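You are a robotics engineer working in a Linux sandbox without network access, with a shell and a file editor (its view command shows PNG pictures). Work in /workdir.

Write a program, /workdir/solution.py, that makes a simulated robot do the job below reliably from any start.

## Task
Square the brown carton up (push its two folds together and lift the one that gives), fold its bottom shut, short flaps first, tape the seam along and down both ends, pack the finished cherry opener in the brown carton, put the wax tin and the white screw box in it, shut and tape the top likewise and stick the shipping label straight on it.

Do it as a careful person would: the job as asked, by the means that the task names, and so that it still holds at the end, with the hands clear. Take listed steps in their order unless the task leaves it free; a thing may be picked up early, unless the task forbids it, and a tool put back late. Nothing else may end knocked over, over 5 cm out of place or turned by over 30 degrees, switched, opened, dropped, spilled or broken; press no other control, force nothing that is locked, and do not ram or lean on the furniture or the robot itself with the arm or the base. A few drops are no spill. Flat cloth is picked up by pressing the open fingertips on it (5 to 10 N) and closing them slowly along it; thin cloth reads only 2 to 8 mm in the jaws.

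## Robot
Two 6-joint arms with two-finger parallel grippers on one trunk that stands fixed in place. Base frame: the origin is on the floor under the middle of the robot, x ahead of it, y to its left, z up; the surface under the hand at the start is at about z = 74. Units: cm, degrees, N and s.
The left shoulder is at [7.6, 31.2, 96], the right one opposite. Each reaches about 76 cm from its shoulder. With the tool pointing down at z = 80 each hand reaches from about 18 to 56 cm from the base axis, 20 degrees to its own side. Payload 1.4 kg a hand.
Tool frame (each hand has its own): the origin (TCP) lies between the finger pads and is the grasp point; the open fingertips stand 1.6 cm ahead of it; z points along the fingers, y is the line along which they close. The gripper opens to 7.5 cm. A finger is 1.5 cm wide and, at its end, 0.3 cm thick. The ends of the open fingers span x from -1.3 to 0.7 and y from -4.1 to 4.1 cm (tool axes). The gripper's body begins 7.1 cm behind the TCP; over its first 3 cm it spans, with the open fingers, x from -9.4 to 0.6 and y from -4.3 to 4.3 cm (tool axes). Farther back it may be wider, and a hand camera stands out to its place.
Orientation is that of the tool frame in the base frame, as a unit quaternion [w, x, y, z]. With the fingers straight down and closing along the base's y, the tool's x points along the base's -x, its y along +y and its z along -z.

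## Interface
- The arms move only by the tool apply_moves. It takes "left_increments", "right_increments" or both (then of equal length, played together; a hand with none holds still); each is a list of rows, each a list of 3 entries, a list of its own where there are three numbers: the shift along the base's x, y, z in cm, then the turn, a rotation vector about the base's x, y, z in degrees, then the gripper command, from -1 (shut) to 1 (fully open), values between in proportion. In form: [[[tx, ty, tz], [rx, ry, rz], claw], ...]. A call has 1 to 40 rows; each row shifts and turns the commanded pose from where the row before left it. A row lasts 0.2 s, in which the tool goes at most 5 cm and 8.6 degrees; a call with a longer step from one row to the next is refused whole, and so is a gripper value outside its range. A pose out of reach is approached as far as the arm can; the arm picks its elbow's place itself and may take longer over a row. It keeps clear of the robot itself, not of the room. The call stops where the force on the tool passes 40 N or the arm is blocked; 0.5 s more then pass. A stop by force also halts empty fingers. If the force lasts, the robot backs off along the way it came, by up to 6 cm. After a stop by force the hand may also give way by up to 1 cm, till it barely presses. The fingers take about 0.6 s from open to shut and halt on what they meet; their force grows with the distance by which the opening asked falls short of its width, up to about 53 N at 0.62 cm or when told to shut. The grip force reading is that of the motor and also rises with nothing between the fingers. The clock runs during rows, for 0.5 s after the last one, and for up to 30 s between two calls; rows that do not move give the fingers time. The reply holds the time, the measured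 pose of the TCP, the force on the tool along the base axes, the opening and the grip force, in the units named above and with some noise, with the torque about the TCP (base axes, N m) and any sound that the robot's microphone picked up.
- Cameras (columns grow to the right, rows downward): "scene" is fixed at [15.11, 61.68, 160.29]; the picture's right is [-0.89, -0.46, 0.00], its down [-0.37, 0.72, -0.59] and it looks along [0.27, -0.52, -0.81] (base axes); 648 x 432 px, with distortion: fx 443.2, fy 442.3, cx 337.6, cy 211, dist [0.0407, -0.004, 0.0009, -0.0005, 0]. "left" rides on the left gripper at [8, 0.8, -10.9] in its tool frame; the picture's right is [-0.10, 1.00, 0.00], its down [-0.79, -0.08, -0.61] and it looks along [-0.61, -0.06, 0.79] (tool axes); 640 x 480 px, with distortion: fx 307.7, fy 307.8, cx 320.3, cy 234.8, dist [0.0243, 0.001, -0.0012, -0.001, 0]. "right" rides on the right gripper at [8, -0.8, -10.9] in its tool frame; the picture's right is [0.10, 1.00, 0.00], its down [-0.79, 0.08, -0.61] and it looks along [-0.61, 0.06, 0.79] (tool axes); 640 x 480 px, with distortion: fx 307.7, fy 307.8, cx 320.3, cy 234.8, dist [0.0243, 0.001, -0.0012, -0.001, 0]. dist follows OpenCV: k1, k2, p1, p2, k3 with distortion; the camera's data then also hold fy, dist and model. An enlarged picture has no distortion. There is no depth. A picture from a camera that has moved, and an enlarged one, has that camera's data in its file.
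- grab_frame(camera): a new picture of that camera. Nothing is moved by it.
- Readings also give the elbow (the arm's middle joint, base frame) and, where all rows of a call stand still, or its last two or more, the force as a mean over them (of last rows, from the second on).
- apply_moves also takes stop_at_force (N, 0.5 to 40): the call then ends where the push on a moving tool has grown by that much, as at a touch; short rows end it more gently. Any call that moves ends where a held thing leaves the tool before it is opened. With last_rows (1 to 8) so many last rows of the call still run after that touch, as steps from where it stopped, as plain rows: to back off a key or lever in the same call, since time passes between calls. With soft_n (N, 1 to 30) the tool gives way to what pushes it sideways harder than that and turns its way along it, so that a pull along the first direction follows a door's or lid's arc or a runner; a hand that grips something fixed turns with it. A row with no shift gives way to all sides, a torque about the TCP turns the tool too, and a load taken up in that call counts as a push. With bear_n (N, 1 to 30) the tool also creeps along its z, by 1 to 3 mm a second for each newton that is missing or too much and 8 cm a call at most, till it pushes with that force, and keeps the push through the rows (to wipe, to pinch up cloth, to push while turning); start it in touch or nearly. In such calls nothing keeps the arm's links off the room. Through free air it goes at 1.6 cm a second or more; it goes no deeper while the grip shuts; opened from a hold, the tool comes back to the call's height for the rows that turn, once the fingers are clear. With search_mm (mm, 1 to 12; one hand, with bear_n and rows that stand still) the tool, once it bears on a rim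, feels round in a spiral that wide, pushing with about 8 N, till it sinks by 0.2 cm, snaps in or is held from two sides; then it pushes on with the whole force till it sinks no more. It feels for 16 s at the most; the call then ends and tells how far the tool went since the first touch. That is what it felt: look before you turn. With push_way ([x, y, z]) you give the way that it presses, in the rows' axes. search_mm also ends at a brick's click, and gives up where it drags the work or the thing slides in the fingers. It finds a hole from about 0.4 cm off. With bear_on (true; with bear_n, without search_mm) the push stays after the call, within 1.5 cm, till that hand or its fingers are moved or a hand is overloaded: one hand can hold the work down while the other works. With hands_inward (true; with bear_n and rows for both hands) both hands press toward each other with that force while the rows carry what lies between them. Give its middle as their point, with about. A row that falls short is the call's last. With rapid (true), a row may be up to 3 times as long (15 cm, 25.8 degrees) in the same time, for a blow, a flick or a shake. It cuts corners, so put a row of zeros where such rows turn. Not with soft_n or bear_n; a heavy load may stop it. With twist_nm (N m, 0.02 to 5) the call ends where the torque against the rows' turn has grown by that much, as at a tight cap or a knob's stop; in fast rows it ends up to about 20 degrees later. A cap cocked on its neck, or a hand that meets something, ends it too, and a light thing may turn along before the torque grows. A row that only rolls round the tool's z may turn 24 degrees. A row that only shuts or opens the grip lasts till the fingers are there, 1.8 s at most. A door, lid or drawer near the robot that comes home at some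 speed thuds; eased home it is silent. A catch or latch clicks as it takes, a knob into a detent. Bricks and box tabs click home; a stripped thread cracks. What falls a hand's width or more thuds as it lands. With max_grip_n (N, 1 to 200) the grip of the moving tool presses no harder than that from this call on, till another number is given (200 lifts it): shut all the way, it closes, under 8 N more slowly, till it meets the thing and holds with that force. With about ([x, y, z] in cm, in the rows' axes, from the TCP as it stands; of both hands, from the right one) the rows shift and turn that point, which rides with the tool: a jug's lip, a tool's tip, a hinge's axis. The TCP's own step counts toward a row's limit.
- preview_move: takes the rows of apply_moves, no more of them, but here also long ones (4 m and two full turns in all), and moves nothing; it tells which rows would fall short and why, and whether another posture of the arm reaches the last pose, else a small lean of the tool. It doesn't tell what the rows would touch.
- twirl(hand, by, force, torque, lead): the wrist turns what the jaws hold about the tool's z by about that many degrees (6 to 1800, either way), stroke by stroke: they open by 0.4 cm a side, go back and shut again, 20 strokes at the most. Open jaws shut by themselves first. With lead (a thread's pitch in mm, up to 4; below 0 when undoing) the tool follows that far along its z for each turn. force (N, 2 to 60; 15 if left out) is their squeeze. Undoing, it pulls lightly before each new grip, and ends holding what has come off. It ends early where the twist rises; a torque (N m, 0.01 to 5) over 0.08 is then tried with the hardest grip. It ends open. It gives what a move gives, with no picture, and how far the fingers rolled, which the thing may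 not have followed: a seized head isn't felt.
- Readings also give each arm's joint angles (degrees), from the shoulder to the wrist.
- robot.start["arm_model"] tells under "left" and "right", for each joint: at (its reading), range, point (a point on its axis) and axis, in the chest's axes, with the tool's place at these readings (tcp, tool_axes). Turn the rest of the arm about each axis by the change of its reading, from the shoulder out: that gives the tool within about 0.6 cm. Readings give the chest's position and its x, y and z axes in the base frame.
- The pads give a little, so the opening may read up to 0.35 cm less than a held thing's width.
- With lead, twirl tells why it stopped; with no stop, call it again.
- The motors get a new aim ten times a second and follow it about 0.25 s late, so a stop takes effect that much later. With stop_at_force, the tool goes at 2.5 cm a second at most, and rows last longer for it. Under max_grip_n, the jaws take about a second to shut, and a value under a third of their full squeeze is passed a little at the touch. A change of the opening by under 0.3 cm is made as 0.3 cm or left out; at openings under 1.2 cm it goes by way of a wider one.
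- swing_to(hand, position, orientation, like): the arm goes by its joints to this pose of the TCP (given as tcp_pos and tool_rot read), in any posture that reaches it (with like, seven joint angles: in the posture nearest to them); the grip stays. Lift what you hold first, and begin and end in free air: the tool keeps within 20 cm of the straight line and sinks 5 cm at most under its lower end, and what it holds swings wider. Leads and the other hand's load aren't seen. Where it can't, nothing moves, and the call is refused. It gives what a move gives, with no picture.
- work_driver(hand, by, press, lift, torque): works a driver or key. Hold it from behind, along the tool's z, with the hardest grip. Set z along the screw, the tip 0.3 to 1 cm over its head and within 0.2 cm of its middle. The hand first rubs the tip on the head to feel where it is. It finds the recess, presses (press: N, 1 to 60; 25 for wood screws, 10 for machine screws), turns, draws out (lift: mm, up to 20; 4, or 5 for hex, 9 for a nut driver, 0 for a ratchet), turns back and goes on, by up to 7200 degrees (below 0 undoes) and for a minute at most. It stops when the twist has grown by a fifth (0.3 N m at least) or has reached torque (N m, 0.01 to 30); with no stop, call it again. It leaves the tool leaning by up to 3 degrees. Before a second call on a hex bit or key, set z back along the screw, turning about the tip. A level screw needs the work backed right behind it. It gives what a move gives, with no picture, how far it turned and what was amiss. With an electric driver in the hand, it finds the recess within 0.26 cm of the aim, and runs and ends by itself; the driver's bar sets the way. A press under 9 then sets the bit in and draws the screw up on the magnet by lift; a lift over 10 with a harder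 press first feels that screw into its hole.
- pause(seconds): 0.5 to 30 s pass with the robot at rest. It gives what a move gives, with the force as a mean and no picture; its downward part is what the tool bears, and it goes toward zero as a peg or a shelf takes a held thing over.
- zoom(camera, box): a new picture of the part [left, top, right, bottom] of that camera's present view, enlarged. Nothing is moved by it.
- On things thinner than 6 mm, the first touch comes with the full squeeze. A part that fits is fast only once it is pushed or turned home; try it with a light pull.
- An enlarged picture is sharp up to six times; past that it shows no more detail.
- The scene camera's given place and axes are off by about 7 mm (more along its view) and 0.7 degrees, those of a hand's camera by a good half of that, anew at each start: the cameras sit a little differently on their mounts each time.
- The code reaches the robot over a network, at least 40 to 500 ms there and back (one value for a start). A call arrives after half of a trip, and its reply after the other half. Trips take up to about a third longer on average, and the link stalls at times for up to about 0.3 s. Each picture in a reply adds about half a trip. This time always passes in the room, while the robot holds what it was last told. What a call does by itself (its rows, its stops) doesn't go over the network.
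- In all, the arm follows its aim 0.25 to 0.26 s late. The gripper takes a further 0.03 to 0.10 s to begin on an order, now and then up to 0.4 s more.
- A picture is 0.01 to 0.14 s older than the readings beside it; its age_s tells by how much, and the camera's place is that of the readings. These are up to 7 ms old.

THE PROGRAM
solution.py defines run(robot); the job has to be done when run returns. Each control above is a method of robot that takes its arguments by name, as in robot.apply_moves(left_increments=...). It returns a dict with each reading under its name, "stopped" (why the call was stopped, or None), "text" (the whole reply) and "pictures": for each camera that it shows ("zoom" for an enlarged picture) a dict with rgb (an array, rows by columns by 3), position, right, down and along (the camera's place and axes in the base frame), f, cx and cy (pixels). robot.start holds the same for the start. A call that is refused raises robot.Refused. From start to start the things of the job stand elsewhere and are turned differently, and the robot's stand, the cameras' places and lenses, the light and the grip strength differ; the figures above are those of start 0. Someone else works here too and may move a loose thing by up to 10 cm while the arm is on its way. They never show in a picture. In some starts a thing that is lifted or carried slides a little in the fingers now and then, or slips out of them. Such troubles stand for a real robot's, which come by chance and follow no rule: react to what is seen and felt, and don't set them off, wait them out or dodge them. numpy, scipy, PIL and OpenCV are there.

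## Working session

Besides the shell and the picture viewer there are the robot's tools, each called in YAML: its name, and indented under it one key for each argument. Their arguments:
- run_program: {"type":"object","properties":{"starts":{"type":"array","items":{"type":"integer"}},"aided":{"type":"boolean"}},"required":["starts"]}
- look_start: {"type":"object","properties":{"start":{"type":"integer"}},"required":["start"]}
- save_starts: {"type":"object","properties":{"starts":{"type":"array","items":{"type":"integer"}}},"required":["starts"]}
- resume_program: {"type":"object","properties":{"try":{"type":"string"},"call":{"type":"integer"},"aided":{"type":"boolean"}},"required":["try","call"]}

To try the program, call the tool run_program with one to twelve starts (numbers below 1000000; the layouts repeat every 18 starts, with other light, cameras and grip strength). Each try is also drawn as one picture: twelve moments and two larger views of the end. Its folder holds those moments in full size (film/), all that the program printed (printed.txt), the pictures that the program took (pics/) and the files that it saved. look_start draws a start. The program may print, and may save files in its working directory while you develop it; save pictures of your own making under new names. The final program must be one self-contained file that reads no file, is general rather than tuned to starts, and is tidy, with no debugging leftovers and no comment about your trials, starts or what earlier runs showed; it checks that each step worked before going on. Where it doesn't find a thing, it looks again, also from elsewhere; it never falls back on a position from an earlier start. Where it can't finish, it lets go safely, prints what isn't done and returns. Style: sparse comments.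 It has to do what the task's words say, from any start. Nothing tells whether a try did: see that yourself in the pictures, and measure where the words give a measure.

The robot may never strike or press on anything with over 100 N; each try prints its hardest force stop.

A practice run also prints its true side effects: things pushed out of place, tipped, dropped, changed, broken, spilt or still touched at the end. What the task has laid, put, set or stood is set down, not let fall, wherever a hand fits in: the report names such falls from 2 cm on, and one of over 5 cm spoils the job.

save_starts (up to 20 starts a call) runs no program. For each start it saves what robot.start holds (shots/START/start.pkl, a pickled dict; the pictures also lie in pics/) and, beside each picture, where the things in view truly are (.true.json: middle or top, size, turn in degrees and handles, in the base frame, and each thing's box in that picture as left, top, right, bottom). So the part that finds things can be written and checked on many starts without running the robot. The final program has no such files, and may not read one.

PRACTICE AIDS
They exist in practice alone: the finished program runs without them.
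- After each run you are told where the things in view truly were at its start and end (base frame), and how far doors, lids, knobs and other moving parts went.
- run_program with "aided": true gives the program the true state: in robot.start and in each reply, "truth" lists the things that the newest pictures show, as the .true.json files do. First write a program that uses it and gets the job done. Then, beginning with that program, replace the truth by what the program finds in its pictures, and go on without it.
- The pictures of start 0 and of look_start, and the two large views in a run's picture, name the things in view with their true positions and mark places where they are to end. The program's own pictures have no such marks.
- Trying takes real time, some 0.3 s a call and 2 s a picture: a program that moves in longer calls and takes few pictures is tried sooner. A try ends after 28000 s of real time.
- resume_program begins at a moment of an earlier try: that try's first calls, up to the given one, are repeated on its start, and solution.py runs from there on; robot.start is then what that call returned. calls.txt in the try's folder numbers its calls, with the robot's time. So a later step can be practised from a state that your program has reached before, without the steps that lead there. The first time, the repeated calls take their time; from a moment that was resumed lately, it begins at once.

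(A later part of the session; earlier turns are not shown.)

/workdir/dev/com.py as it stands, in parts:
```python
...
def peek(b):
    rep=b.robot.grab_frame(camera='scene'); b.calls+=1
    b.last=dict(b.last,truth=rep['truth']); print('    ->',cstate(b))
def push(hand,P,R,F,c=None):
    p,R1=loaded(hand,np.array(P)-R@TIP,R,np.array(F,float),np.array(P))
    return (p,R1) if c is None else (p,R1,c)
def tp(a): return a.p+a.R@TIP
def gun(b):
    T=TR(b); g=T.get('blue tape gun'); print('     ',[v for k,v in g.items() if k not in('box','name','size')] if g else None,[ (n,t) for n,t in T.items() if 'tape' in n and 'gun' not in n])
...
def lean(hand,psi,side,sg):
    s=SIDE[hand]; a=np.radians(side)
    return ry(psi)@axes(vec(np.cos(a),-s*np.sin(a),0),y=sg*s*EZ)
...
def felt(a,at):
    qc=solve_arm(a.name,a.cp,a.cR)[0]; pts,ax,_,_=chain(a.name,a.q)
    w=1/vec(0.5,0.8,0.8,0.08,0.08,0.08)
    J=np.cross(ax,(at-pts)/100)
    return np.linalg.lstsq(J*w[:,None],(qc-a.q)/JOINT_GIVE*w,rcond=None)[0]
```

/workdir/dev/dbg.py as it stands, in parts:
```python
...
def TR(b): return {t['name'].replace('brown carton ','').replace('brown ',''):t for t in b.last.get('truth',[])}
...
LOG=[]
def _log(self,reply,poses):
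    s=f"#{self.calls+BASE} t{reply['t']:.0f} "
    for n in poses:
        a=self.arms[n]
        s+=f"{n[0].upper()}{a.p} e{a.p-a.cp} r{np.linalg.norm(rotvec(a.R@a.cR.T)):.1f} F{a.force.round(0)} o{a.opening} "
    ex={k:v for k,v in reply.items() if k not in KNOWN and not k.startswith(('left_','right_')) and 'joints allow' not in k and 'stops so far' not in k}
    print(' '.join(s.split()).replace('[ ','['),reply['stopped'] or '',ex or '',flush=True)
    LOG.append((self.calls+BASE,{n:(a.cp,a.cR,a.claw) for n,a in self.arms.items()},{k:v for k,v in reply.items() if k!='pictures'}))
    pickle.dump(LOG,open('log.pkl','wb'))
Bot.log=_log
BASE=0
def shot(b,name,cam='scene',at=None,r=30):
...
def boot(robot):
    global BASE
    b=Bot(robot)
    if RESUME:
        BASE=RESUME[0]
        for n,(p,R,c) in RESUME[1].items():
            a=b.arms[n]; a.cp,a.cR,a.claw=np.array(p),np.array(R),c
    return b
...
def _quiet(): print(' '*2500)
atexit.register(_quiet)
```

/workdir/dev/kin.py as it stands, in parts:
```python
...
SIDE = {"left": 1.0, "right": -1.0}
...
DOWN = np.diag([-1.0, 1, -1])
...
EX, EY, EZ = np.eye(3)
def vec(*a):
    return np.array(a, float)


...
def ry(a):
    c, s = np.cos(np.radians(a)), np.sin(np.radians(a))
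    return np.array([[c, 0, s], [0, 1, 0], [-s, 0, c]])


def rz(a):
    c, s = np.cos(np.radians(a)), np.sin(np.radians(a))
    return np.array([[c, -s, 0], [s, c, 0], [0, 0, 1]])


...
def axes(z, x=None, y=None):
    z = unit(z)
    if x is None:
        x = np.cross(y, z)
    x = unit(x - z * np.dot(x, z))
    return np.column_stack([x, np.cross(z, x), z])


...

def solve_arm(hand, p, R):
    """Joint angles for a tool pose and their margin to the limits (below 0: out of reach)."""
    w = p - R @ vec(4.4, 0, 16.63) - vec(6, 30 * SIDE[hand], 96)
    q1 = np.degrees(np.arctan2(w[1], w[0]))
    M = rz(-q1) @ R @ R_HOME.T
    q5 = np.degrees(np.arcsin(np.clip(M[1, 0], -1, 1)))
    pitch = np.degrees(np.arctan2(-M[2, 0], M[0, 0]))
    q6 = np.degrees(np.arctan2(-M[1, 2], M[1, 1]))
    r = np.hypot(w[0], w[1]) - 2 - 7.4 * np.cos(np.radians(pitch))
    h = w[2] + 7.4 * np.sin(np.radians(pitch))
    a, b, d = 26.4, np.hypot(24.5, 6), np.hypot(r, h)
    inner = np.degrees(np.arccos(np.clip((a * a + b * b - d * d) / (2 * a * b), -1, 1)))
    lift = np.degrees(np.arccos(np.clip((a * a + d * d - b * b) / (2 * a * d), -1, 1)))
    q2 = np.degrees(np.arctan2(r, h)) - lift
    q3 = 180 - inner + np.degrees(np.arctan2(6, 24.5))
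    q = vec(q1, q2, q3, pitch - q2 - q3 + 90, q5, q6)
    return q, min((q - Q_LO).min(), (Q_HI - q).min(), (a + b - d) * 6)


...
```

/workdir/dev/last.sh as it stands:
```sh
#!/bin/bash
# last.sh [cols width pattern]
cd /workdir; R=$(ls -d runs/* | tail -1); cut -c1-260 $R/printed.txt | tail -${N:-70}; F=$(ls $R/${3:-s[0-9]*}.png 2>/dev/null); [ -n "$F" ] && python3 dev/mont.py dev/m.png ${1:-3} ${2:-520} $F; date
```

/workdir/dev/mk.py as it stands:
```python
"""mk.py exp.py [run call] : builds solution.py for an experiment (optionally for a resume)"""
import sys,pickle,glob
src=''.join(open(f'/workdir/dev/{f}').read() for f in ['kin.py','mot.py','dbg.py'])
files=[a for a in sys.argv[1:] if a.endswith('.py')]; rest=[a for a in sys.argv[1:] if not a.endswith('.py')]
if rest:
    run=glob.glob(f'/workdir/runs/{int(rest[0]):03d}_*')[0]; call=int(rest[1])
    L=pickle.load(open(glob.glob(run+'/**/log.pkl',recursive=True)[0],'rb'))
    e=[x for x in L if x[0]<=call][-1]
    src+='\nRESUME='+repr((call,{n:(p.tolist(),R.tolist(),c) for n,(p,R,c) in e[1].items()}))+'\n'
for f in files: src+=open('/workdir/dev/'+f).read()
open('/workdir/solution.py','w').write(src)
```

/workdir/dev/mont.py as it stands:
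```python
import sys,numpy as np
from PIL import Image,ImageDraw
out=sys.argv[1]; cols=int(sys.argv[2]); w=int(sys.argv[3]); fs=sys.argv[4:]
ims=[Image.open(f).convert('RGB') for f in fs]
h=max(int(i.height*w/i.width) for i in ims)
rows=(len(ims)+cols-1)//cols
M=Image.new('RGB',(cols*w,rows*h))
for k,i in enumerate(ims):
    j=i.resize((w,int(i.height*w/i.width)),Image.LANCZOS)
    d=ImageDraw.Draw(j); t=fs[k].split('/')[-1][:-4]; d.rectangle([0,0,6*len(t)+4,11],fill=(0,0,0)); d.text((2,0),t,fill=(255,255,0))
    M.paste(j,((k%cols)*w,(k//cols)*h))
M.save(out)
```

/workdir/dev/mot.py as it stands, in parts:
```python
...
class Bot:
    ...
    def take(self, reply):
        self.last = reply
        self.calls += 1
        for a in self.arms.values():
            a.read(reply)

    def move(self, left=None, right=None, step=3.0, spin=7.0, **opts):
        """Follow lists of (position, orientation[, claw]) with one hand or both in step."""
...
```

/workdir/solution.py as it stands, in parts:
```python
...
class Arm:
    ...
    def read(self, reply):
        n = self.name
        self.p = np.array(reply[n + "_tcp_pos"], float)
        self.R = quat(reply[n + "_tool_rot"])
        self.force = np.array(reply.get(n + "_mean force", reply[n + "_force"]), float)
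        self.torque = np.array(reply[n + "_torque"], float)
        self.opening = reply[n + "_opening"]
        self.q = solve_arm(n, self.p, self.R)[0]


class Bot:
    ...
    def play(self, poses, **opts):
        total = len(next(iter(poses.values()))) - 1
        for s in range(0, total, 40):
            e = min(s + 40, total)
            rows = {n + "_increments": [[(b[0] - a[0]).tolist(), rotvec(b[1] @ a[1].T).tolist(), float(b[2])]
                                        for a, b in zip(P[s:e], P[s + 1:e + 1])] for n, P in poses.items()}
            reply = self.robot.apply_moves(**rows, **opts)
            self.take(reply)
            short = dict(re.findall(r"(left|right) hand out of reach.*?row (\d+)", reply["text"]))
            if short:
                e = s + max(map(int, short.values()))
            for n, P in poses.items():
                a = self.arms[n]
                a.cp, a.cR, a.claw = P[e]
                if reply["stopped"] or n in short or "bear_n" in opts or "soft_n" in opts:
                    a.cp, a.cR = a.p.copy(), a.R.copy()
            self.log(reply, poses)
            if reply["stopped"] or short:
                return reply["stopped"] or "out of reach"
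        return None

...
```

```bash
cd /workdir; N=100 dev/last.sh 4 420 | grep -v '^#.*o[0-9.]* *$' | cut -c1-200
```

```text
    -> C[30.0, 0.3, 88.4] y-89.0 t90 lw=88 lb=93 rb=97 fb=0 bb=0 lt=1 ft=-0 
   margins {'left': [-64.0], 'right': [-6.0]}
#97 t180 L[47.5 -0.1 102.5] e[0. 0. 0.] r0.0 F[-1. -1. 0.] o3.79  {'left hand out of reach, approached as far as the arm can': 'row 1 (row 1: joint 4 at its end (1 is at the shoulder); short by 0.4 cm
   margins {'left': [-40.0, -38.0, -35.0, -32.0, -26.0, -20.0, -21.0, -22.0, -12.0]}
#98 t182 L[47.4 0.1 102.5] e[0. 0. 0.] r0.0 F[1. 0. 1.] o0.28  {'left hand out of reach, approached as far as the arm can': 'row 1 (row 1: joint 4 at its end (1 is at the shoulder); short by 0.3 cm an
#99 t183 L[46.5 1.3 101.4] e[0. 0. 0.] r0.0 F[1. -0. -2.] o3.78  {'left hand out of reach, approached as far as the arm can': 'row 3 (row 3: joint 4 at its end (1 is at the shoulder); short by 0.7 cm 
    -> C[31.5, 0.8, 88.4] y-89.0 t90 lw=88 lb=92 rb=96 fb=0 bb=4 ft=2 bt=1 
[39.9  0.9 94.6]
    -> 102 r C[31.5, 0.8, 88.4] y-89.0 t90 lw=88 lb=92 rb=96 fb=0 bb=4 lt=1 ft=2 bt=1 
   margins {'left': [-134.0, -111.0], 'right': [3.0, 20.0]}
#104 t192 L[56.5 3.4 96.4] e[0. 0. 0.] r0.0 F[-4. 1. 9.] o7.5 R[26.6 1.2 101.8] e[0.1 0.3 -0.1] r0.7 F[-0. 1. 0.] o7.48  {'left hand out of reach, approached as far as the arm can': 'row 1 (row 1: joi
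#105 t193 L[56.5 3.3 96.4] e[0. 0. 0.] r0.0 F[-1. 1. 9.] o7.5 R[27. 1.2 101.1] e[0.1 0.3 -0.1] r0.7 F[-0. 1. 0.] o7.48  {'left hand out of reach, approached as far as the arm can': 'row 1 (row 1: join
    -> C[37.7, 4.3, 90.7] y-99.0 t99 lw=88 lb=92 rb=96 fb=0 bb=11 ft=1 bt=6 
       0 [-1.1 16.5  0.5] [0. 0. 0.] [ -0.3 -11.5   5.7]
#107 t194 L[56.5 3.3 96.5] e[0. 0. 0.] r0.0 F[0. -1. 10.] o7.5 R[27.4 1.2 100.6] e[0.2 0.3 -0.1] r1.0 F[-0. 4. 1.] o7.48  {'left hand out of reach, approached as far as the arm can': 'row 1 (row 1: jo
    -> C[37.7, 4.3, 90.7] y-99.0 t99 lw=88 lb=92 rb=96 fb=0 bb=11 ft=1 bt=6 
       15 [-1.1 16.5  0.6] [0. 0. 0.] [ -0.3 -11.1   5.2]
#109 t196 L[56.3 3.4 96.4] e[0. 0. 0.] r0.0 F[-2. 1. 7.] o7.5 R[27.7 1.2 100.4] e[0. 0.3 -0. ] r0.7 F[-0. 1. 0.] o7.48  {'left hand out of reach, approached as far as the arm can': 'row 1 (row 1: join
    -> C[37.5, 4.4, 90.6] y-99.0 t98 lw=88 lb=92 rb=96 fb=0 bb=10 ft=1 bt=6 
       30 [-1.2 16.2  0.5] [0. 0. 0.] [ -0.3 -10.8   4.9]
#111 t198 L[56.2 3.4 96.4] e[0. 0. 0.] r0.0 F[-3. 2. 8.] o7.5 R[28.2 1.1 100. ] e[0.2 0.2 -0.1] r0.7 F[0. 4. 2.] o7.48  {'left hand out of reach, approached as far as the arm can': 'row 1 (row 1: join
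    -> C[37.5, 4.4, 90.5] y-99.0 t98 lw=88 lb=92 rb=96 fb=0 bb=10 ft=1 bt=6 
       45 [-1.2 16.2  0.5] [0. 0. 0.] [ -0.2 -10.3   4.6]
#113 t199 L[56.1 3.3 96.5] e[0. 0. 0.] r0.0 F[1. -1. 10.] o7.5 R[28.4 1.2 99.8] e[0.1 0.3 0. ] r1.1 F[0. 3. 1.] o7.48  {'left hand out of reach, approached as far as the arm can': 'row 1 (row 1: joint
    -> C[37.4, 4.4, 90.5] y-99.0 t98 lw=88 lb=92 rb=96 fb=0 bb=9 ft=1 bt=6 
       60 [-1.1 16.1  0.6] [0. 0. 0.] [ -0.3 -10.1   4.4]
#115 t201 L[55.9 3.4 96.5] e[0. 0. 0.] r0.0 F[-3. 3. 8.] o7.5 R[28.6 1.2 99.6] e[0.1 0.3 0.2] r0.7 F[-1. 3. 1.] o7.48  {'left hand out of reach, approached as far as the arm can': 'row 1 (row 1: joint
    -> C[37.2, 4.4, 90.3] y-99.0 t97 lw=88 lb=92 rb=96 fb=0 bb=8 ft=1 bt=6 
       75 [-1.2 15.8  0.5] [0. 0. 0.] [-0.3 -9.9  4.2]
#117 t203 L[55.9 3.3 96.5] e[0. 0. 0.] r0.0 F[-1. 3. 9.] o7.5 R[28.7 1.2 99.3] e[0.1 0.3 0.2] r0.8 F[0. 1. -0.] o7.48  {'left hand out of reach, approached as far as the arm can': 'row 1 (row 1: joint
    -> C[37.2, 4.4, 90.3] y-99.0 t97 lw=88 lb=92 rb=96 fb=0 bb=8 ft=1 bt=6 
       90 [-1.2 15.8  0.6] [0. 0. 0.] [-0.3 -9.8  3.9]
    -> 119 l C[37.2, 4.4, 90.3] y-99.0 t97 lw=88 lb=92 rb=96 fb=0 bb=8 ft=1 bt=6 
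#120 t205 L[55.6 3.4 96.5] e[0. 0. 0.] r0.0 F[-3. 4. 9.] o7.5 R[28.6 1.3 98.8] e[0.2 0.4 0.4] r0.6 F[-0. -0. -1.] o7.48  {'left hand out of reach, approached as far as the arm can': 'row 1 (row 1: joi
    -> C[37.0, 4.5, 90.1] y-100.0 t97 lw=88 lb=92 rb=96 fb=0 bb=7 ft=1 bt=6 
#122 t207 L[55.7 3.3 96.5] e[0. 0. 0.] r0.0 F[1. 3. 10.] o7.5 R[28.4 1.2 98.9] e[0.1 0.3 0. ] r0.5 F[0. -0. -3.] o7.48  {'left hand out of reach, approached as far as the arm can': 'row 1 (row 1: join
#123 t208 L[55.5 3.4 96.5] e[0. 0. 0.] r0.0 F[-1. 4. 8.] o7.5 R[28.6 1.2 99.3] e[0.2 0.3 0. ] r0.4 F[-1. -3. -0.] o7.48  {'left hand out of reach, approached as far as the arm can': 'row 1 (row 1: joi
    -> C[36.9, 4.5, 90.1] y-100.0 t96 lw=88 lb=92 rb=96 fb=0 bb=6 ft=1 bt=5 
       0 [-0.3 -9.8  3.9] [-0.5 -0.4  0.4] [-1.2 15.5  0.6]
#125 t209 L[55.6 3.3 96.6] e[0. 0. 0.] r0.0 F[1. 3. 10.] o7.5 R[29.1 1.1 99.6] e[0.2 0.2 0.1] r0.4 F[-1. -0. 1.] o7.48  {'left hand out of reach, approached as far as the arm can': 'row 1 (row 1: join
    -> C[36.9, 4.5, 90.1] y-100.0 t96 lw=88 lb=92 rb=96 fb=0 bb=6 ft=1 bt=5 
       15 [-0.2 -9.3  4.2] [-0.4 -0.2  0.3] [-1.1 15.5  0.6]
#127 t211 L[55.4 3.3 96.6] e[0. 0. 0.] r0.0 F[4. 0. 10.] o7.5 R[29.7 1. 99.8] e[0.1 0.1 0.1] r0.6 F[-1. -1. -0.] o7.48  {'left hand out of reach, approached as far as the arm can': 'row 1 (row 1: join
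    -> C[36.8, 4.5, 90.0] y-100.0 t96 lw=88 lb=92 rb=96 fb=0 bb=6 ft=1 bt=5 
       30 [-0.1 -8.8  4.4] [-0.1 -0.2  0. ] [-1.2 15.4  0.7]
#129 t213 L[55.4 3.3 96.6] e[0. 0. 0.] r0.0 F[-1. 3. 9.] o7.5 R[29.7 1. 99.8] e[0. 0. 0.] r0.0 F[-0. -0. -1.] o7.48  {'left hand out of reach, approached as far as the arm can': 'row 1 (row 1: joint 4
    -> C[36.8, 4.5, 90.0] y-100.0 t96 lw=88 lb=92 rb=96 fb=0 bb=6 ft=1 bt=5 
       45 [-0.1 -8.8  4.4] [0. 0. 0.] [-1.2 15.4  0.7]
#131 t214 L[55.4 3.3 96.6] e[0. 0. 0.] r0.0 F[0. 4. 8.] o7.5 R[29.7 1. 99.8] e[0. 0. 0.] r0.0 F[-0. -1. -0.] o7.48  {'left hand out of reach, approached as far as the arm can': 'row 1 (row 1: joint 4,
    -> C[36.8, 4.5, 90.0] y-100.0 t96 lw=88 lb=92 rb=96 fb=0 bb=6 ft=1 bt=5 
       60 [-0.1 -8.8  4.4] [0. 0. 0.] [-1.2 15.4  0.7]
#133 t216 L[55.4 3.3 96.6] e[0. 0. 0.] r0.0 F[-0. 3. 8.] o7.5 R[29.7 1. 99.8] e[0. 0. 0.] r0.0 F[-1. -1. -1.] o7.48  {'left hand out of reach, approached as far as the arm can': 'row 1 (row 1: joint 4
    -> C[36.8, 4.5, 90.0] y-100.0 t96 lw=88 lb=92 rb=96 fb=0 bb=6 ft=1 bt=5 
       75 [-0.1 -8.8  4.4] [0. 0. 0.] [-1.2 15.4  0.7]
#135 t217 L[55.4 3.3 96.6] e[0. 0. 0.] r0.0 F[-2. 4. 9.] o7.5 R[29.7 1. 99.8] e[0. 0. 0.] r0.0 F[0. -1. -0.] o7.48  {'left hand out of reach, approached as far as the arm can': 'row 1 (row 1: joint 4,
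    -> C[36.8, 4.5, 90.0] y-100.0 t96 lw=88 lb=92 rb=96 fb=0 bb=6 ft=1 bt=5 
       90 [-0.1 -8.8  4.4] [0. 0. 0.] [-1.2 15.4  0.7]
    -> 137 l C[36.8, 4.5, 90.0] y-100.0 t96 lw=88 lb=92 rb=96 fb=0 bb=6 ft=1 bt=5 
#138 t220 L[55.4 3.3 96.6] e[0. 0. 0.] r0.0 F[-0. 4. 8.] o7.5 R[29.7 1. 99.8] e[0. 0. 0.] r0.0 F[0. -2. 1.] o7.48  {'left hand out of reach, approached as far as the arm can': 'row 1 (row 1: joint 4, 
    -> C[36.8, 4.5, 90.0] y-100.0 t96 lw=88 lb=92 rb=96 fb=0 bb=6 ft=1 bt=5 
    -> 140 l C[36.8, 4.5, 90.0] y-100.0 t96 lw=88 lb=92 rb=96 fb=0 bb=6 ft=1 bt=5 
                                                                                                                                                                                                        
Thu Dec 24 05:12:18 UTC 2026
```

View /workdir/dev/m.png

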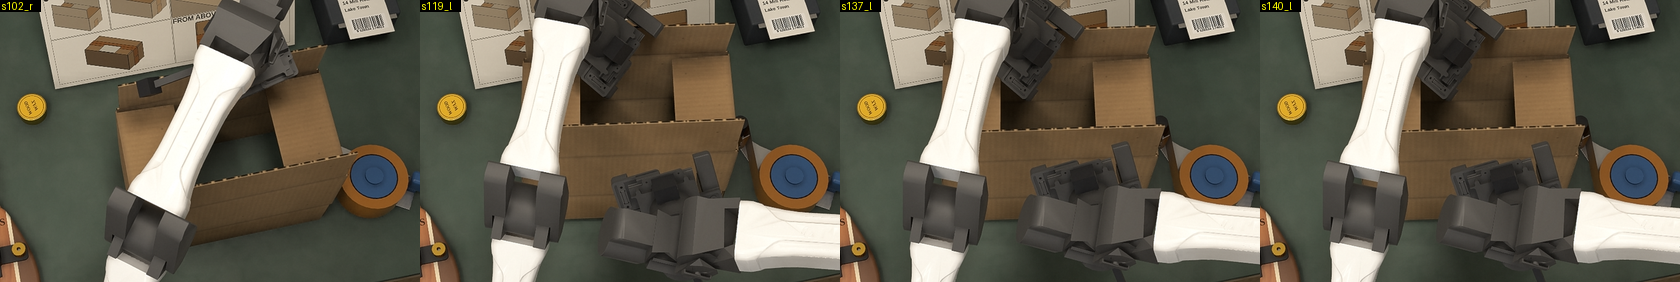

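```bash
cd /workdir; cat > dev/dry.py <<'EOF'
"""dry run of solution.py against an ideal robot: prints joint margins per call"""
import sys,io,contextlib,numpy as np,os,pickle,glob
os.chdir('/tmp'); ns={}; exec(open('/workdir/solution.py').read().replace('atexit.register(_quiet)',''),ns)
Rot=ns['Rot']; out=sys.stdout
class Mock:
    dry=True
    def __init__(s):
        s.s={n:[np.array(p),np.array(R)] for n,(p,R,c) in ns['RESUME'][1].items()}; s.k=0; s.start=s.rep()
    def rep(s):
        r=dict(t=0,stopped=None,text='',pictures={})
        for n,(p,R) in s.s.items():
            q=Rot.from_matrix(R).as_quat(); r.update({n+'_tcp_pos':p,n+'_tool_rot':[q[3],*q[:3]],n+'_force':[0,0,0],n+'_torque':[0,0,0],n+'_opening':2.2})
        return r
    def pause(s,**k): return s.rep()
    def apply_moves(s,**k):
        f=sys._getframe()
        while f.f_code.co_name!='run': f=f.f_back
        o=''
        for n in s.s:
            m=[]
            for d,r,c in k.get(n+'_increments',[]):
                s.s[n]=[s.s[n][0]+d,ns['turn'](r)@s.s[n][1]]; m.append(ns['solve_arm'](n,*s.s[n]))
            if m:
                q,v=min(m,key=lambda x:x[1]); o+=f" {n[0]}{v:.0f}"+(str(q.round().astype(int).tolist()) if v<6 else '')
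        print(f"{f.f_lineno-f.f_code.co_firstlineno}:{o}",end=' |',file=out); return s.rep()
for f in ('shot','peek','gun'): ns[f]=lambda *a,**k:None
ns['Bot'].log=lambda *a:None
with contextlib.redirect_stdout(io.StringIO()): ns['run'](Mock())
print()
EOF
python3 - <<'EOF'
import re
s=open('/workdir/dev/dbg.py').read()
s=s.replace("    pickle.dump(LOG,open('log.pkl','wb'))\n","    pickle.dump(LOG,open('log.pkl','wb'))\n    if STRICT and (reply['stopped'] or 'out of reach' in reply['text']): shot(self,'abort'); raise SystemExit\n").replace("LOG=[]","LOG=[]; STRICT=True")
open('/workdir/dev/dbg.py','w').write(s)
import sys; sys.path.insert(0,'/workdir/dev')
from kin import *
for lam,sg in ((0,0),(45,1),(45,-1)):
  print('lean',lam,sg,'pitch range (margin>4), left hand tip at (x,0,z)')
  for z in (106,101,96,91,86,81,76):
    row=''
    for x,y in ((25,0),(32,0),(40,0),(48,0),(56,0),(32,10),(40,10),(48,10),(56,10)):
        ok=[]
        for ps in range(-20,150,2):
            a=np.radians(lam); R=ry(ps)@axes(vec(np.cos(a),-np.sin(a),0),y=sg*EZ) if sg else ry(ps-90)@DOWN
            if solve_arm('left',vec(x,y,z)-R[:,2]*1.6,R)[1]>4: ok.append(ps)
        row+=f" ({x},{y}):{min(ok) if ok else 0:3d}..{max(ok) if ok else 0:3d}"
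    print(z,row)
EOF
```

```text
lean 0 0 pitch range (margin>4), left hand tip at (x,0,z)
106  (25,0):  6.. 58 (32,0): -6.. 60 (40,0):-10.. 58 (48,0):-16.. 48 (56,0):-20.. 36 (32,10): -8.. 70 (40,10):-12.. 68 (48,10):-14.. 60 (56,10):-18.. 48
101  (25,0):  6.. 78 (32,0): -4.. 74 (40,0): -8.. 68 (48,0):-10.. 56 (56,0):-16.. 44 (32,10): -4.. 82 (40,10): -8.. 78 (48,10):-10.. 68 (56,10):-14.. 56
96  (25,0):  6.. 94 (32,0): -2.. 86 (40,0): -4.. 78 (48,0): -6.. 64 (56,0):-12.. 50 (32,10):  0.. 94 (40,10): -2.. 86 (48,10): -4.. 76 (56,10): -8.. 62
91  (25,0):  6..108 (32,0):  0.. 98 (40,0):  0.. 86 (48,0): -4.. 70 (56,0): -8.. 56 (32,10):  4..106 (40,10):  4.. 94 (48,10):  0.. 84 (56,10): -4.. 66
86  (25,0):  6..118 (32,0):  2..106 (40,0):  2.. 92 (48,0):  0.. 76 (56,0): -4.. 60 (32,10):  8..114 (40,10):  8..102 (48,10):  6.. 88 (56,10):  0.. 72
81  (25,0):  6..126 (32,0):  4..112 (40,0):  6.. 98 (48,0):  4.. 80 (56,0): -2.. 62 (32,10): 12..122 (40,10): 12..108 (48,10): 10.. 92 (56,10):  4.. 74
76  (25,0):  6..130 (32,0):  6..118 (40,0):  8..100 (48,0):  6.. 82 (56,0):  0.. 64 (32,10): 16..126 (40,10): 18..112 (48,10): 14.. 94 (56,10):  8.. 76
lean 45 1 pitch range (margin>4), left hand tip at (x,0,z)
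106  (25,0):-12..130 (32,0):-14..114 (40,0):-14..100 (48,0):-18.. 82 (56,0):-20.. 64 (32,10): -2..100 (40,10):-14.. 94 (48,10):-14.. 84 (56,10):-18.. 70
101  (25,0): -4..140 (32,0): -4..126 (40,0): -6..110 (48,0):-10.. 92 (56,0):-16.. 72 (32,10): 12..112 (40,10): -4..102 (48,10): -6.. 92 (56,10):-12.. 78
96  (25,0):  6..148 (32,0):  6..134 (40,0):  2..118 (48,0): -2..100 (56,0):-10.. 80 (32,10): 24..122 (40,10):  6..110 (48,10):  2..100 (56,10): -4.. 84
91  (25,0): 14..148 (32,0): 14..142 (40,0): 12..124 (48,0):  6..106 (56,0): -4.. 84 (32,10): 36..130 (40,10): 16..118 (48,10): 10..106 (56,10):  2.. 88
86  (25,0): 24..148 (32,0): 24..146 (40,0): 18..130 (48,0): 12..110 (56,0):  2.. 88 (32,10): 44..138 (40,10): 24..124 (48,10): 16..110 (56,10):  8.. 94
81  (25,0): 34..148 (32,0): 32..148 (40,0): 26..134 (48,0): 18..112 (56,0):  8.. 92 (32,10): 48..142 (40,10): 32..130 (48,10): 24..114 (56,10): 14.. 96
76  (25,0): 44..148 (32,0): 40..148 (40,0): 32..136 (48,0): 22..114 (56,0): 12.. 94 (32,10): 50..146 (40,10): 40..132 (48,10): 28..118 (56,10): 18.. 98
lean 45 -1 pitch range (margin>4), left hand tip at (x,0,z)
106  (25,0):-10.. 30 (32,0):-18.. 40 (40,0):-18.. 54 (48,0):-20.. 74 (56,0):-20.. 74 (32,10):-10..104 (40,10):-16.. 98 (48,10):-18.. 90 (56,10):-20.. 76
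101  (25,0):  8.. 30 (32,0): -6.. 40 (40,0): -8.. 54 (48,0):-14.. 74 (56,0):-20.. 82 (32,10):  8..116 (40,10): -6..108 (48,10):-10.. 98 (56,10):-16.. 84
96  (25,0): 26.. 30 (32,0):  6.. 40 (40,0):  2.. 54 (48,0): -4.. 74 (56,0):-16.. 90 (32,10): 22..126 (40,10):  4..116 (48,10): -2..106 (56,10):-10.. 90
91  (25,0):  0..  0 (32,0): 18.. 40 (40,0): 12.. 54 (48,0):  2..118 (56,0): -8.. 94 (32,10): 34..136 (40,10): 14..124 (48,10):  6..112 (56,10): -4.. 96
86  (25,0):  0..  0 (32,0): 30.. 40 (40,0): 20..140 (48,0): 10..122 (56,0): -2.. 98 (32,10): 38..144 (40,10): 22..130 (48,10): 12..116 (56,10):  2.. 98
81  (25,0):  0..  0 (32,0): 40.. 40 (40,0): 28..142 (48,0): 16..126 (56,0):  2..100 (32,10): 42..148 (40,10): 30..136 (48,10): 18..120 (56,10):  6..100
76  (25,0):  0..  0 (32,0):  0..  0 (40,0): 34..146 (48,0): 20..126 (56,0):  4..100 (32,10): 48..148 (40,10): 36..140 (48,10): 22..124 (56,10):  8..100
```

```bash
cd /workdir; cat > dev/lay.py <<'EOF'
import json,glob,numpy as np
def layout(k):
    T={}
    for s in (k,k+18):
        for f in glob.glob(f'/workdir/shots/{s}/pics/*.true.json'):
            d=json.load(open(f))
            for t in (d if isinstance(d,list) else d.get('things',d)): T.setdefault(t['name'],t)
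    return T
if __name__=='__main__':
    for k in range(18):
        T=layout(k); s=f'{k:2d}'
        for n,a in (('brown carton','C'),('blue tape gun','G'),('finished cherry opener','O'),('wax tin','T'),('white screw box','B'),('shipping label','L'),('leaflet','F')):
            t=T.get(n); s+=f" {a}({t['centre'][0]:.0f},{t['centre'][1]:.0f},{t['yaw']:.0f})".ljust(17) if t else f' {a} -'.ljust(17)
        print(s,set(n for n in T if 'carton' not in n)-{'blue tape gun','finished cherry opener','wax tin','white screw box','shipping label','leaflet','wax rag'} or '')
EOF
python3 dev/lay.py
```

```text
 0 C(45,-2,-88)     G(45,-48,10)     O(47,24,175)     T(68,18,78)      B(70,29,-77)     L(68,-42,-106)   F -              
 1 C(29,5,-83)      G(30,-38,10)     O(27,33,-180)    T(48,42,-175)    B(49,34,23)      L(54,-35,-85)    F(56,8,-89)      
 2 C(46,3,-97)      G(45,-38,10)     O(42,32,-177)    T(61,27,-13)     B(73,37,-45)     L(76,-35,-105)   F(73,-3,-91)     
 3 C(31,-8,-78)     G -              O(32,24,-175)    T(59,26,79)      B(54,17,-101)    L(56,-46,-56)    F(61,-13,-90)    
 4 C(34,-3,-90)     G -              O(34,24,180)     T(63,22,-179)    B(63,31,-32)     L(60,-44,-90)    F(68,-12,-90)    {'disc magnet'}
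 5 C(47,12,-93)     G(45,-33,10)     O(44,42,-179)    T(69,30,39)      B(77,39,-104)    L(76,-30,-125)   F -              
 6 C(40,2,-81)      G(40,-38,10)     O(37,37,177)     T(57,32,-9)      B(70,27,-30)     L(64,-37,-98)    F(69,-4,-83)     
 7 C(34,2,-90)      G(35,-43,10)     O(42,32,-2)      T(62,25,-37)     B(54,-6,114)     L(60,-39,-90)    F(68,-7,-90)     
 8 C(31,2,-86)      G(30,-38,10)     O(30,34,179)     T(58,39,-120)    B(52,27,43)      L(62,-35,-93)    F(59,-2,-85)     
 9 C(40,12,-90)     G(40,-33,10)     O(39,39,180)     T(60,28,12)      B(69,40,-148)    L(64,-29,-90)    F -              
10 C(36,-8,-96)     G(35,-48,10)     O(31,22,-179)    T(50,25,150)     B(63,28,23)      L(65,-46,-81)    F(64,-12,-97)    
11 C(38,3,-77)      G -              O(46,30,179)     T(67,32,132)     B(66,17,-1)      L(77,-39,-85)    F -              
12 C(34,7,-90)      G(35,-38,10)     O(34,34,180)     T(61,24,100)     B(62,38,-37)     L(60,-34,-90)    F(68,-2,-90)     
13 C(40,-3,-90)     G(40,-48,10)     O(39,24,180)     T(59,30,144)     B(59,1,-70)      L(64,-44,-90)    F(73,-12,-90)    
14 C(36,0,-96)      G(40,-43,10)     O(40,31,174)     T(60,29,-141)    B(64,19,111)     L(63,-39,-77)    F(70,-8,-90)     
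15 C(42,10,-89)     G(45,-33,10)     O(45,42,179)     T(69,33,88)      B(74,41,-51)     L(69,-33,-74)    F -              
16 C(42,4,-76)      G(40,-38,10)     O(37,38,-179)    T(68,38,-147)    B(57,31,116)     L(72,-36,-66)    F -              
17 C(40,2,-90)      G(40,-43,10)     O(39,29,180)     T(59,36,-170)    B(69,25,140)     L(64,-39,-90)    F -              
```

View /workdir/dev/scenes0.png

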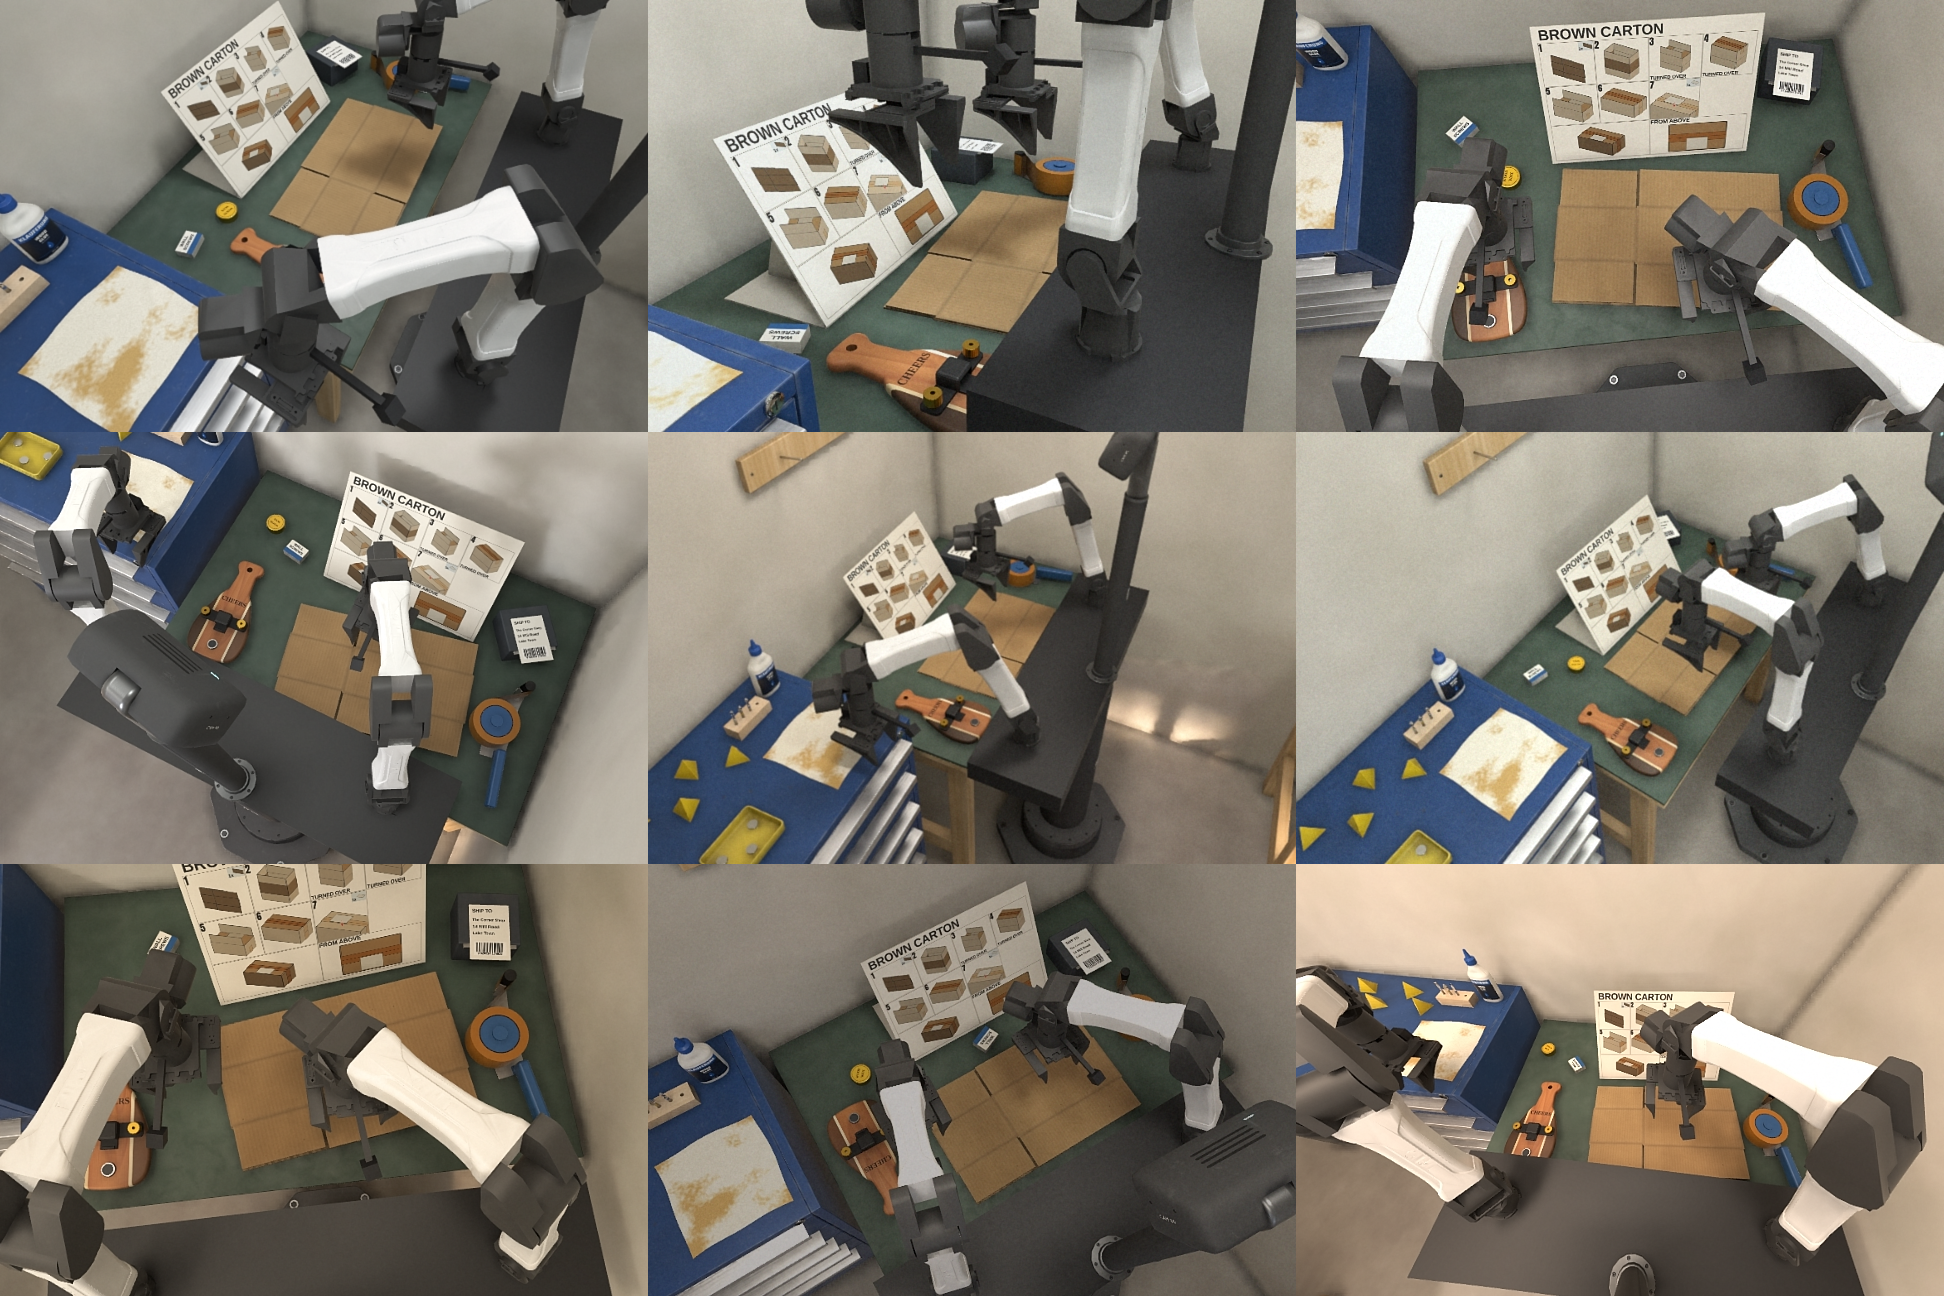

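```bash
cd /workdir; cat > dev/exp11.py <<'EOF'
def cpose(b,d):
    if getattr(b.robot,'dry',0): return vec(*d[:2],94.6),rz(d[2])
    peek(b); c=TR(b)['carton']; Y=rz(c['yaw']+90); C=np.array(c['centre'])+Y@vec(8.4,0,0); C[2]=94.6
    return C,Y
def run(robot):
    b=boot(robot); C,Y=cpose(b,(39,-1.5,-5))
    def at(h,u,z,fu=0,fz=0,ps=88,v=0,c=-1):
        s=-SIDE[h]; return push(h,C+Y@vec(s*u,v,z),lean(h,ps,45,1),Y@vec(-s*fu,0,-fz),c)
    b.move(right=[at('right',2.2,1,v=-3),at('right',3.5,5,v=-2),at('right',7,6),at('right',11,4),at('right',11,-1.5,ps=90)],left=[at('left',10,6.6,ps=65)],step=1.5)
    peek(b)
    AS=[0,10,20,30,45,60,75,90]
    XS=[-0.3,0.9,2.1,3.2,4.5,5.3,5.6,5.6]; ZS=[6.4,6.4,6.1,5.7,4.7,3.5,2.0,0.3]
    FX=[1,4,6.5,8,8,6.5,3.5,0]; FZ=[0,0.7,2.3,4.5,5.5,5.5,5.5,8]
    f=lambda a,T: np.interp(a,AS,T)
    h,o='left','right'
    for a in [0,15,30,45,60,75,90]:
        b.move(**{h:[at(h,8.4-f(a,XS),f(a,ZS),f(a,FX),f(a,FZ),65+a/4)],o:[at(o,8.9,-1.5,f(a,FX),ps=90)]},step=1.0); peek(b)
        print('      ',a,Y.T@(tp(b.arms[h])-C),felt(b.arms[h],tp(b.arms[h])),Y.T@(tp(b.arms[o])-C))
    shot(b,'l','scene',C,30)
    for i in range(4): b.take(robot.pause(seconds=30))
    b.move(**{h:[at(h,2.8,1),at(h,4,6),at(h,8,9)],o:[at(o,11,-1.5)]},step=1.5); peek(b)
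    shot(b,'l','scene',C,30)
EOF
python3 dev/mk.py com.py exp11.py 27 125; python3 dev/dry.py
```

```text
4: l54 r16 |12: l55 r31 |12: l57 r30 |12: l62 r27 |12: l60 r27 |12: l58 r28 |12: l55 r30 |12: l50 r33 |16: l39 r31 |
```

resume_program:
  try: "027_start9"
  call: 125
  aided: true

```text
start 9: the program ran to its end; ended at 354 s after 25 calls; force stops 0; side effects: none; picture: runs/034_start9/film.png
truly, at the start (base frame, cm): brown carton middle [39.5, 12.2, 74.2], turned -90.0 degrees; finished cherry opener middle [39.0, 39.0, 76.0], turned 180.0 degrees; brown carton inside top [34.0, 12.2, 82.6], turned -90.0 degrees; wax tin middle [60.0, 28.4, 75.1], turned 12.0 degrees; white screw box middle [68.7, 40.5, 75.0], turned -148.0 degrees; shipping label middle [64.5, -29.0, 81.5], turned -90.0 degrees; brown carton back bottom flap middle [29.2, -4.2, 75.1], turned to 0.0 degrees (shut 90.0, open 0.0); brown carton back wall middle [39.5, -4.2, 75.1], turned to 178.0 degrees (shut 90.0, open 0.0); brown carton front bottom flap middle [29.2, 12.2, 74.2], turned to 0.0 degrees (shut 90.0, open 0.0); brown carton back top flap middle [49.8, -4.2, 75.1], turned to 0.0 degrees (shut 90.0, open 0.0); brown carton left bottom flap middle [29.6, 19.0, 74.9], turned to 0.0 degrees (shut 90.0, open 0.0); wax rag middle [53.5, 69.3, 90.1], its own corners [[42.7, 79.8, 90.1], [42.8, 59.1, 90.1], [63.7, 59.1, 90.1], [63.6, 79.9, 90.1]], 100% lying open; brown carton left wall middle [39.5, 19.0, 74.9], turned to 2.0 degrees (shut 90.0, open 0.0); brown carton front top flap middle [49.8, 12.2, 74.2], turned to 0.0 degrees (shut 90.0, open 0.0); blue tape gun middle [40.4, -32.6, 76.9], turned 10.0 degrees; brown carton left top flap middle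 [49.4, 19.0, 74.9], turned to 0.0 degrees (shut 90.0, open 0.0)
truly, at the end (base frame, cm): brown carton middle [30.1, -0.9, 88.4], turned -100.0 degrees; finished cherry opener middle [39.0, 39.0, 76.0], turned 180.0 degrees; brown carton inside top [38.3, -2.4, 93.9], turned -100.0 degrees; wax tin middle [60.0, 28.4, 75.1], turned 12.0 degrees; white screw box middle [68.7, 40.5, 75.0], turned -148.0 degrees; shipping label middle [64.5, -29.0, 81.5], turned -90.0 degrees; brown carton back wall middle [46.8, -3.3, 88.4], turned to 87.8 degrees (shut 90.0, open 0.0); brown carton back bottom flap middle [43.5, -2.7, 97.0], turned to 52.9 degrees (shut 90.0, open 0.0); brown carton front bottom flap middle [33.4, -1.5, 97.0], turned to 53.5 degrees (shut 90.0, open 0.0); brown carton left bottom flap middle [40.6, 8.7, 93.9], turned to 92.5 degrees (shut 90.0, open 0.0); brown carton back top flap middle [46.7, -3.3, 78.1], turned to 0.5 degrees (shut 90.0, open 0.0); brown carton right bottom flap middle [36.3, -12.9, 93.6], turned to 96.5 degrees (shut 90.0, open 0.0); brown carton left wall middle [41.2, 12.8, 88.4], turned to 92.2 degrees (shut 90.0, open 0.0); brown carton right wall middle [35.7, -17.1, 88.4], turned to 92.2 degrees (shut 90.0, open 0.0); brown carton right top flap middle [35.7, -17.0, 78.5], turned to 0.7 degrees (shut 90.0, open 0.0); brown carton front top flap middle [30.2, -0.9, 78.1], turned to 1.5 degrees (shut 90.0, open 0.0)
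truly, parts that move: brown carton back bottom flap turns from 90 (shut) to 0 (open) degrees: 0 at the start, 0 to 90.4 on the way, 52.9 at the end; brown carton back wall turns from 90 (shut) to 0 (open) degrees: 178 at the start, 87.8 to 178 on the way, 87.8 at the end; brown carton front bottom flap turns from 90 (shut) to 0 (open) degrees: 0 at the start, 0 to 90.5 on the way, 53.5 at the end; brown carton back top flap turns from 90 (shut) to 0 (open) degrees: 0 at the start, 0 to 1.5 on the way, 0.5 at the end; brown carton left bottom flap turns from 90 (shut) to 0 (open) degrees: 0 at the start, 0 to 92.6 on the way, 92.5 at the end; brown carton left wall turns from 90 (shut) to 0 (open) degrees: 2 at the start, 2 to 92.2 on the way, 92.2 at the end; brown carton front top flap turns from 90 (shut) to 0 (open) degrees: 0 at the start, 0 to 3.2 on the way, 1.5 at the end; brown carton left top flap turns from 90 (shut) to 0 (open) degrees: 0 at the start, 0 to 1.1 on the way, 1 at the end
```

```bash
cd /workdir; N=100 dev/last.sh 4 420 | grep -v '^#.*o[0-9.]* *$' | cut -c1-200
```

```text
    -> C[30.6, -1.2, 88.4] y-94.0 t90 lw=88 lb=93 rb=97 fb=2 bb=53 rt=1 ft=1 bt=2 
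    -> C[30.4, -1.3, 88.4] y-95.0 t90 lw=88 lb=93 rb=97 fb=2 bb=53 rt=1 ft=1 bt=1 
       0 [-8.7  0.1  6.4] [ 1.4 -1.  -0.3] [ 9.   0.  -1.8]
    -> C[30.7, -1.3, 88.4] y-98.0 t90 lw=92 lb=93 rb=97 fb=12 bb=53 rt=1 ft=1 bt=1 
       15 [-7.1  0.   6.3] [ 6.  -1.4 -2.3] [ 8.8  0.  -1.8]
    -> C[30.5, -1.1, 88.4] y-99.0 t90 lw=92 lb=92 rb=97 fb=32 bb=53 rt=1 ft=1 bt=1 
       30 [-5.2  0.1  5.5] [ 7.8 -1.1 -4.1] [ 8.5  0.1 -1.8]
    -> C[30.5, -0.9, 88.4] y-99.0 t90 lw=92 lb=92 rb=97 fb=53 bb=53 rt=1 ft=1 bt=0 
       45 [-2.8  0.5  4.6] [ 6.  -1.  -4.1] [ 8.4  0.2 -1.8]
    -> C[30.4, -0.6, 88.4] y-100.0 t90 lw=92 lb=92 rb=97 fb=64 bb=53 rt=1 ft=1 bt=0 
       60 [-2.2  0.5  3.4] [ 4.9 -1.2 -4.5] [ 8.3  0.  -1.8]
    -> C[30.4, -0.6, 88.4] y-100.0 t90 lw=92 lb=92 rb=97 fb=74 bb=53 rt=1 ft=1 bt=0 
       75 [-1.9  0.4  2.2] [ 2.4 -1.4 -5.8] [ 8.4  0.  -1.8]
    -> C[30.0, -0.6, 88.4] y-100.0 t90 lw=92 lb=92 rb=97 fb=90 bb=53 rt=1 ft=3 bt=0 
       90 [-2.1  0.3  0.2] [-1.2 -0.4 -6.7] [ 8.9  0.1 -1.6]
    -> 143 l C[30.0, -0.6, 88.4] y-100.0 t90 lw=92 lb=92 rb=97 fb=90 bb=53 lt=1 ft=3 bt=0 
    -> C[30.1, -0.9, 88.4] y-100.0 t90 lw=92 lb=92 rb=96 fb=54 bb=53 lt=1 rt=1 bt=0 
    -> 150 l C[30.1, -0.9, 88.4] y-100.0 t90 lw=92 lb=92 rb=96 fb=54 bb=53 rt=1 ft=2 bt=0 
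                                                                                                                                                                                                        
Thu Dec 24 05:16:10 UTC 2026
```

View /workdir/dev/m.png

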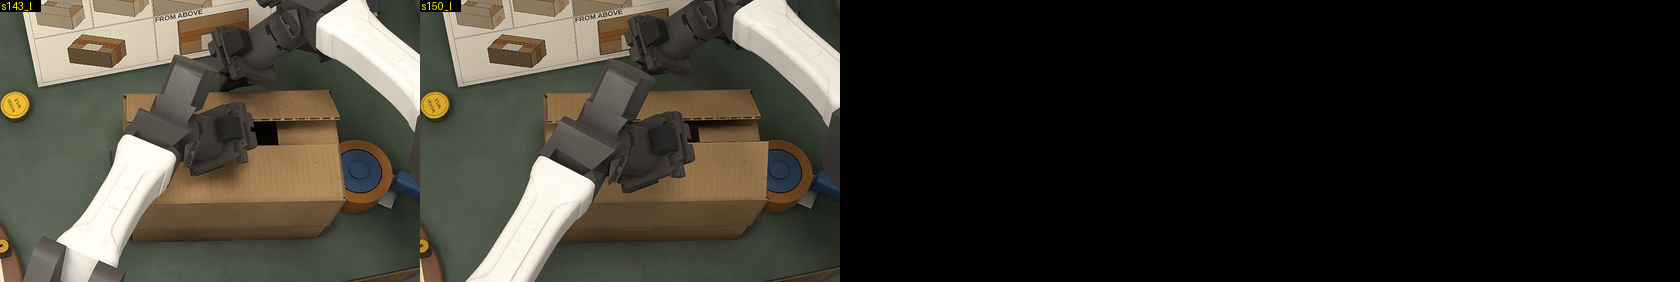

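```bash
cd /workdir; cat >> dev/com.py <<'EOF'
def cpose(b,d):
    if getattr(b.robot,'dry',0): return vec(*d[:2],94.6),rz(d[2])
    peek(b); c=TR(b)['carton']; Y=rz(c['yaw']+90); C=np.array(c['centre'])+Y@vec(8.4,0,0); C[2]=94.6
    return C,Y
EOF
cat > dev/exp12.py <<'EOF'
def run(robot):
    b=boot(robot); C,Y=cpose(b,(38.35,-2.4,-10))
    def at(C,Y,z,fz=0,v=3,c=0.5): return push('left',C+Y@vec(0,v,z),Y@lean('left',90,30,1),(0,0,-fz),c)
    b.move(left=[at(C,Y,10),at(C,Y,6)],right=[(b.R.cp+vec(0,-3,10),b.R.cR),(vec(36,-28,104),lean('right',60,30,1))])
    for z,F in ((4,2),(3,5),(2,8),(1,10),(0.3,13)):
        b.move(left=[at(C,Y,z,F)],step=0.7); peek(b); print('   ',Y.T@(tp(b.L)-C),felt(b.L,tp(b.L)))
    shot(b,'l','scene',C,30); gun(b)
    for f in (0.25,0.5,0.75,1):
        b.move(left=[at(C+vec(0,5,0)*f,rz(-10+30*f),0.3,13)],step=0.5,spin=3); peek(b); print('   ',tp(b.L),felt(b.L,tp(b.L)))
    shot(b,'l','scene',C,30); gun(b)
EOF
python3 dev/mk.py com.py exp12.py 34 150; python3 dev/dry.py
```

```text
3: l-4[-35, 37, 38, 92, -27, 61] r4[19, 45, 32, 84, 41, -65] |5: l11 |5: l15 |5: l17 |5: l19 |5: l20 |8: l22 |8: l27 |8: l31 |8: l35 |
```

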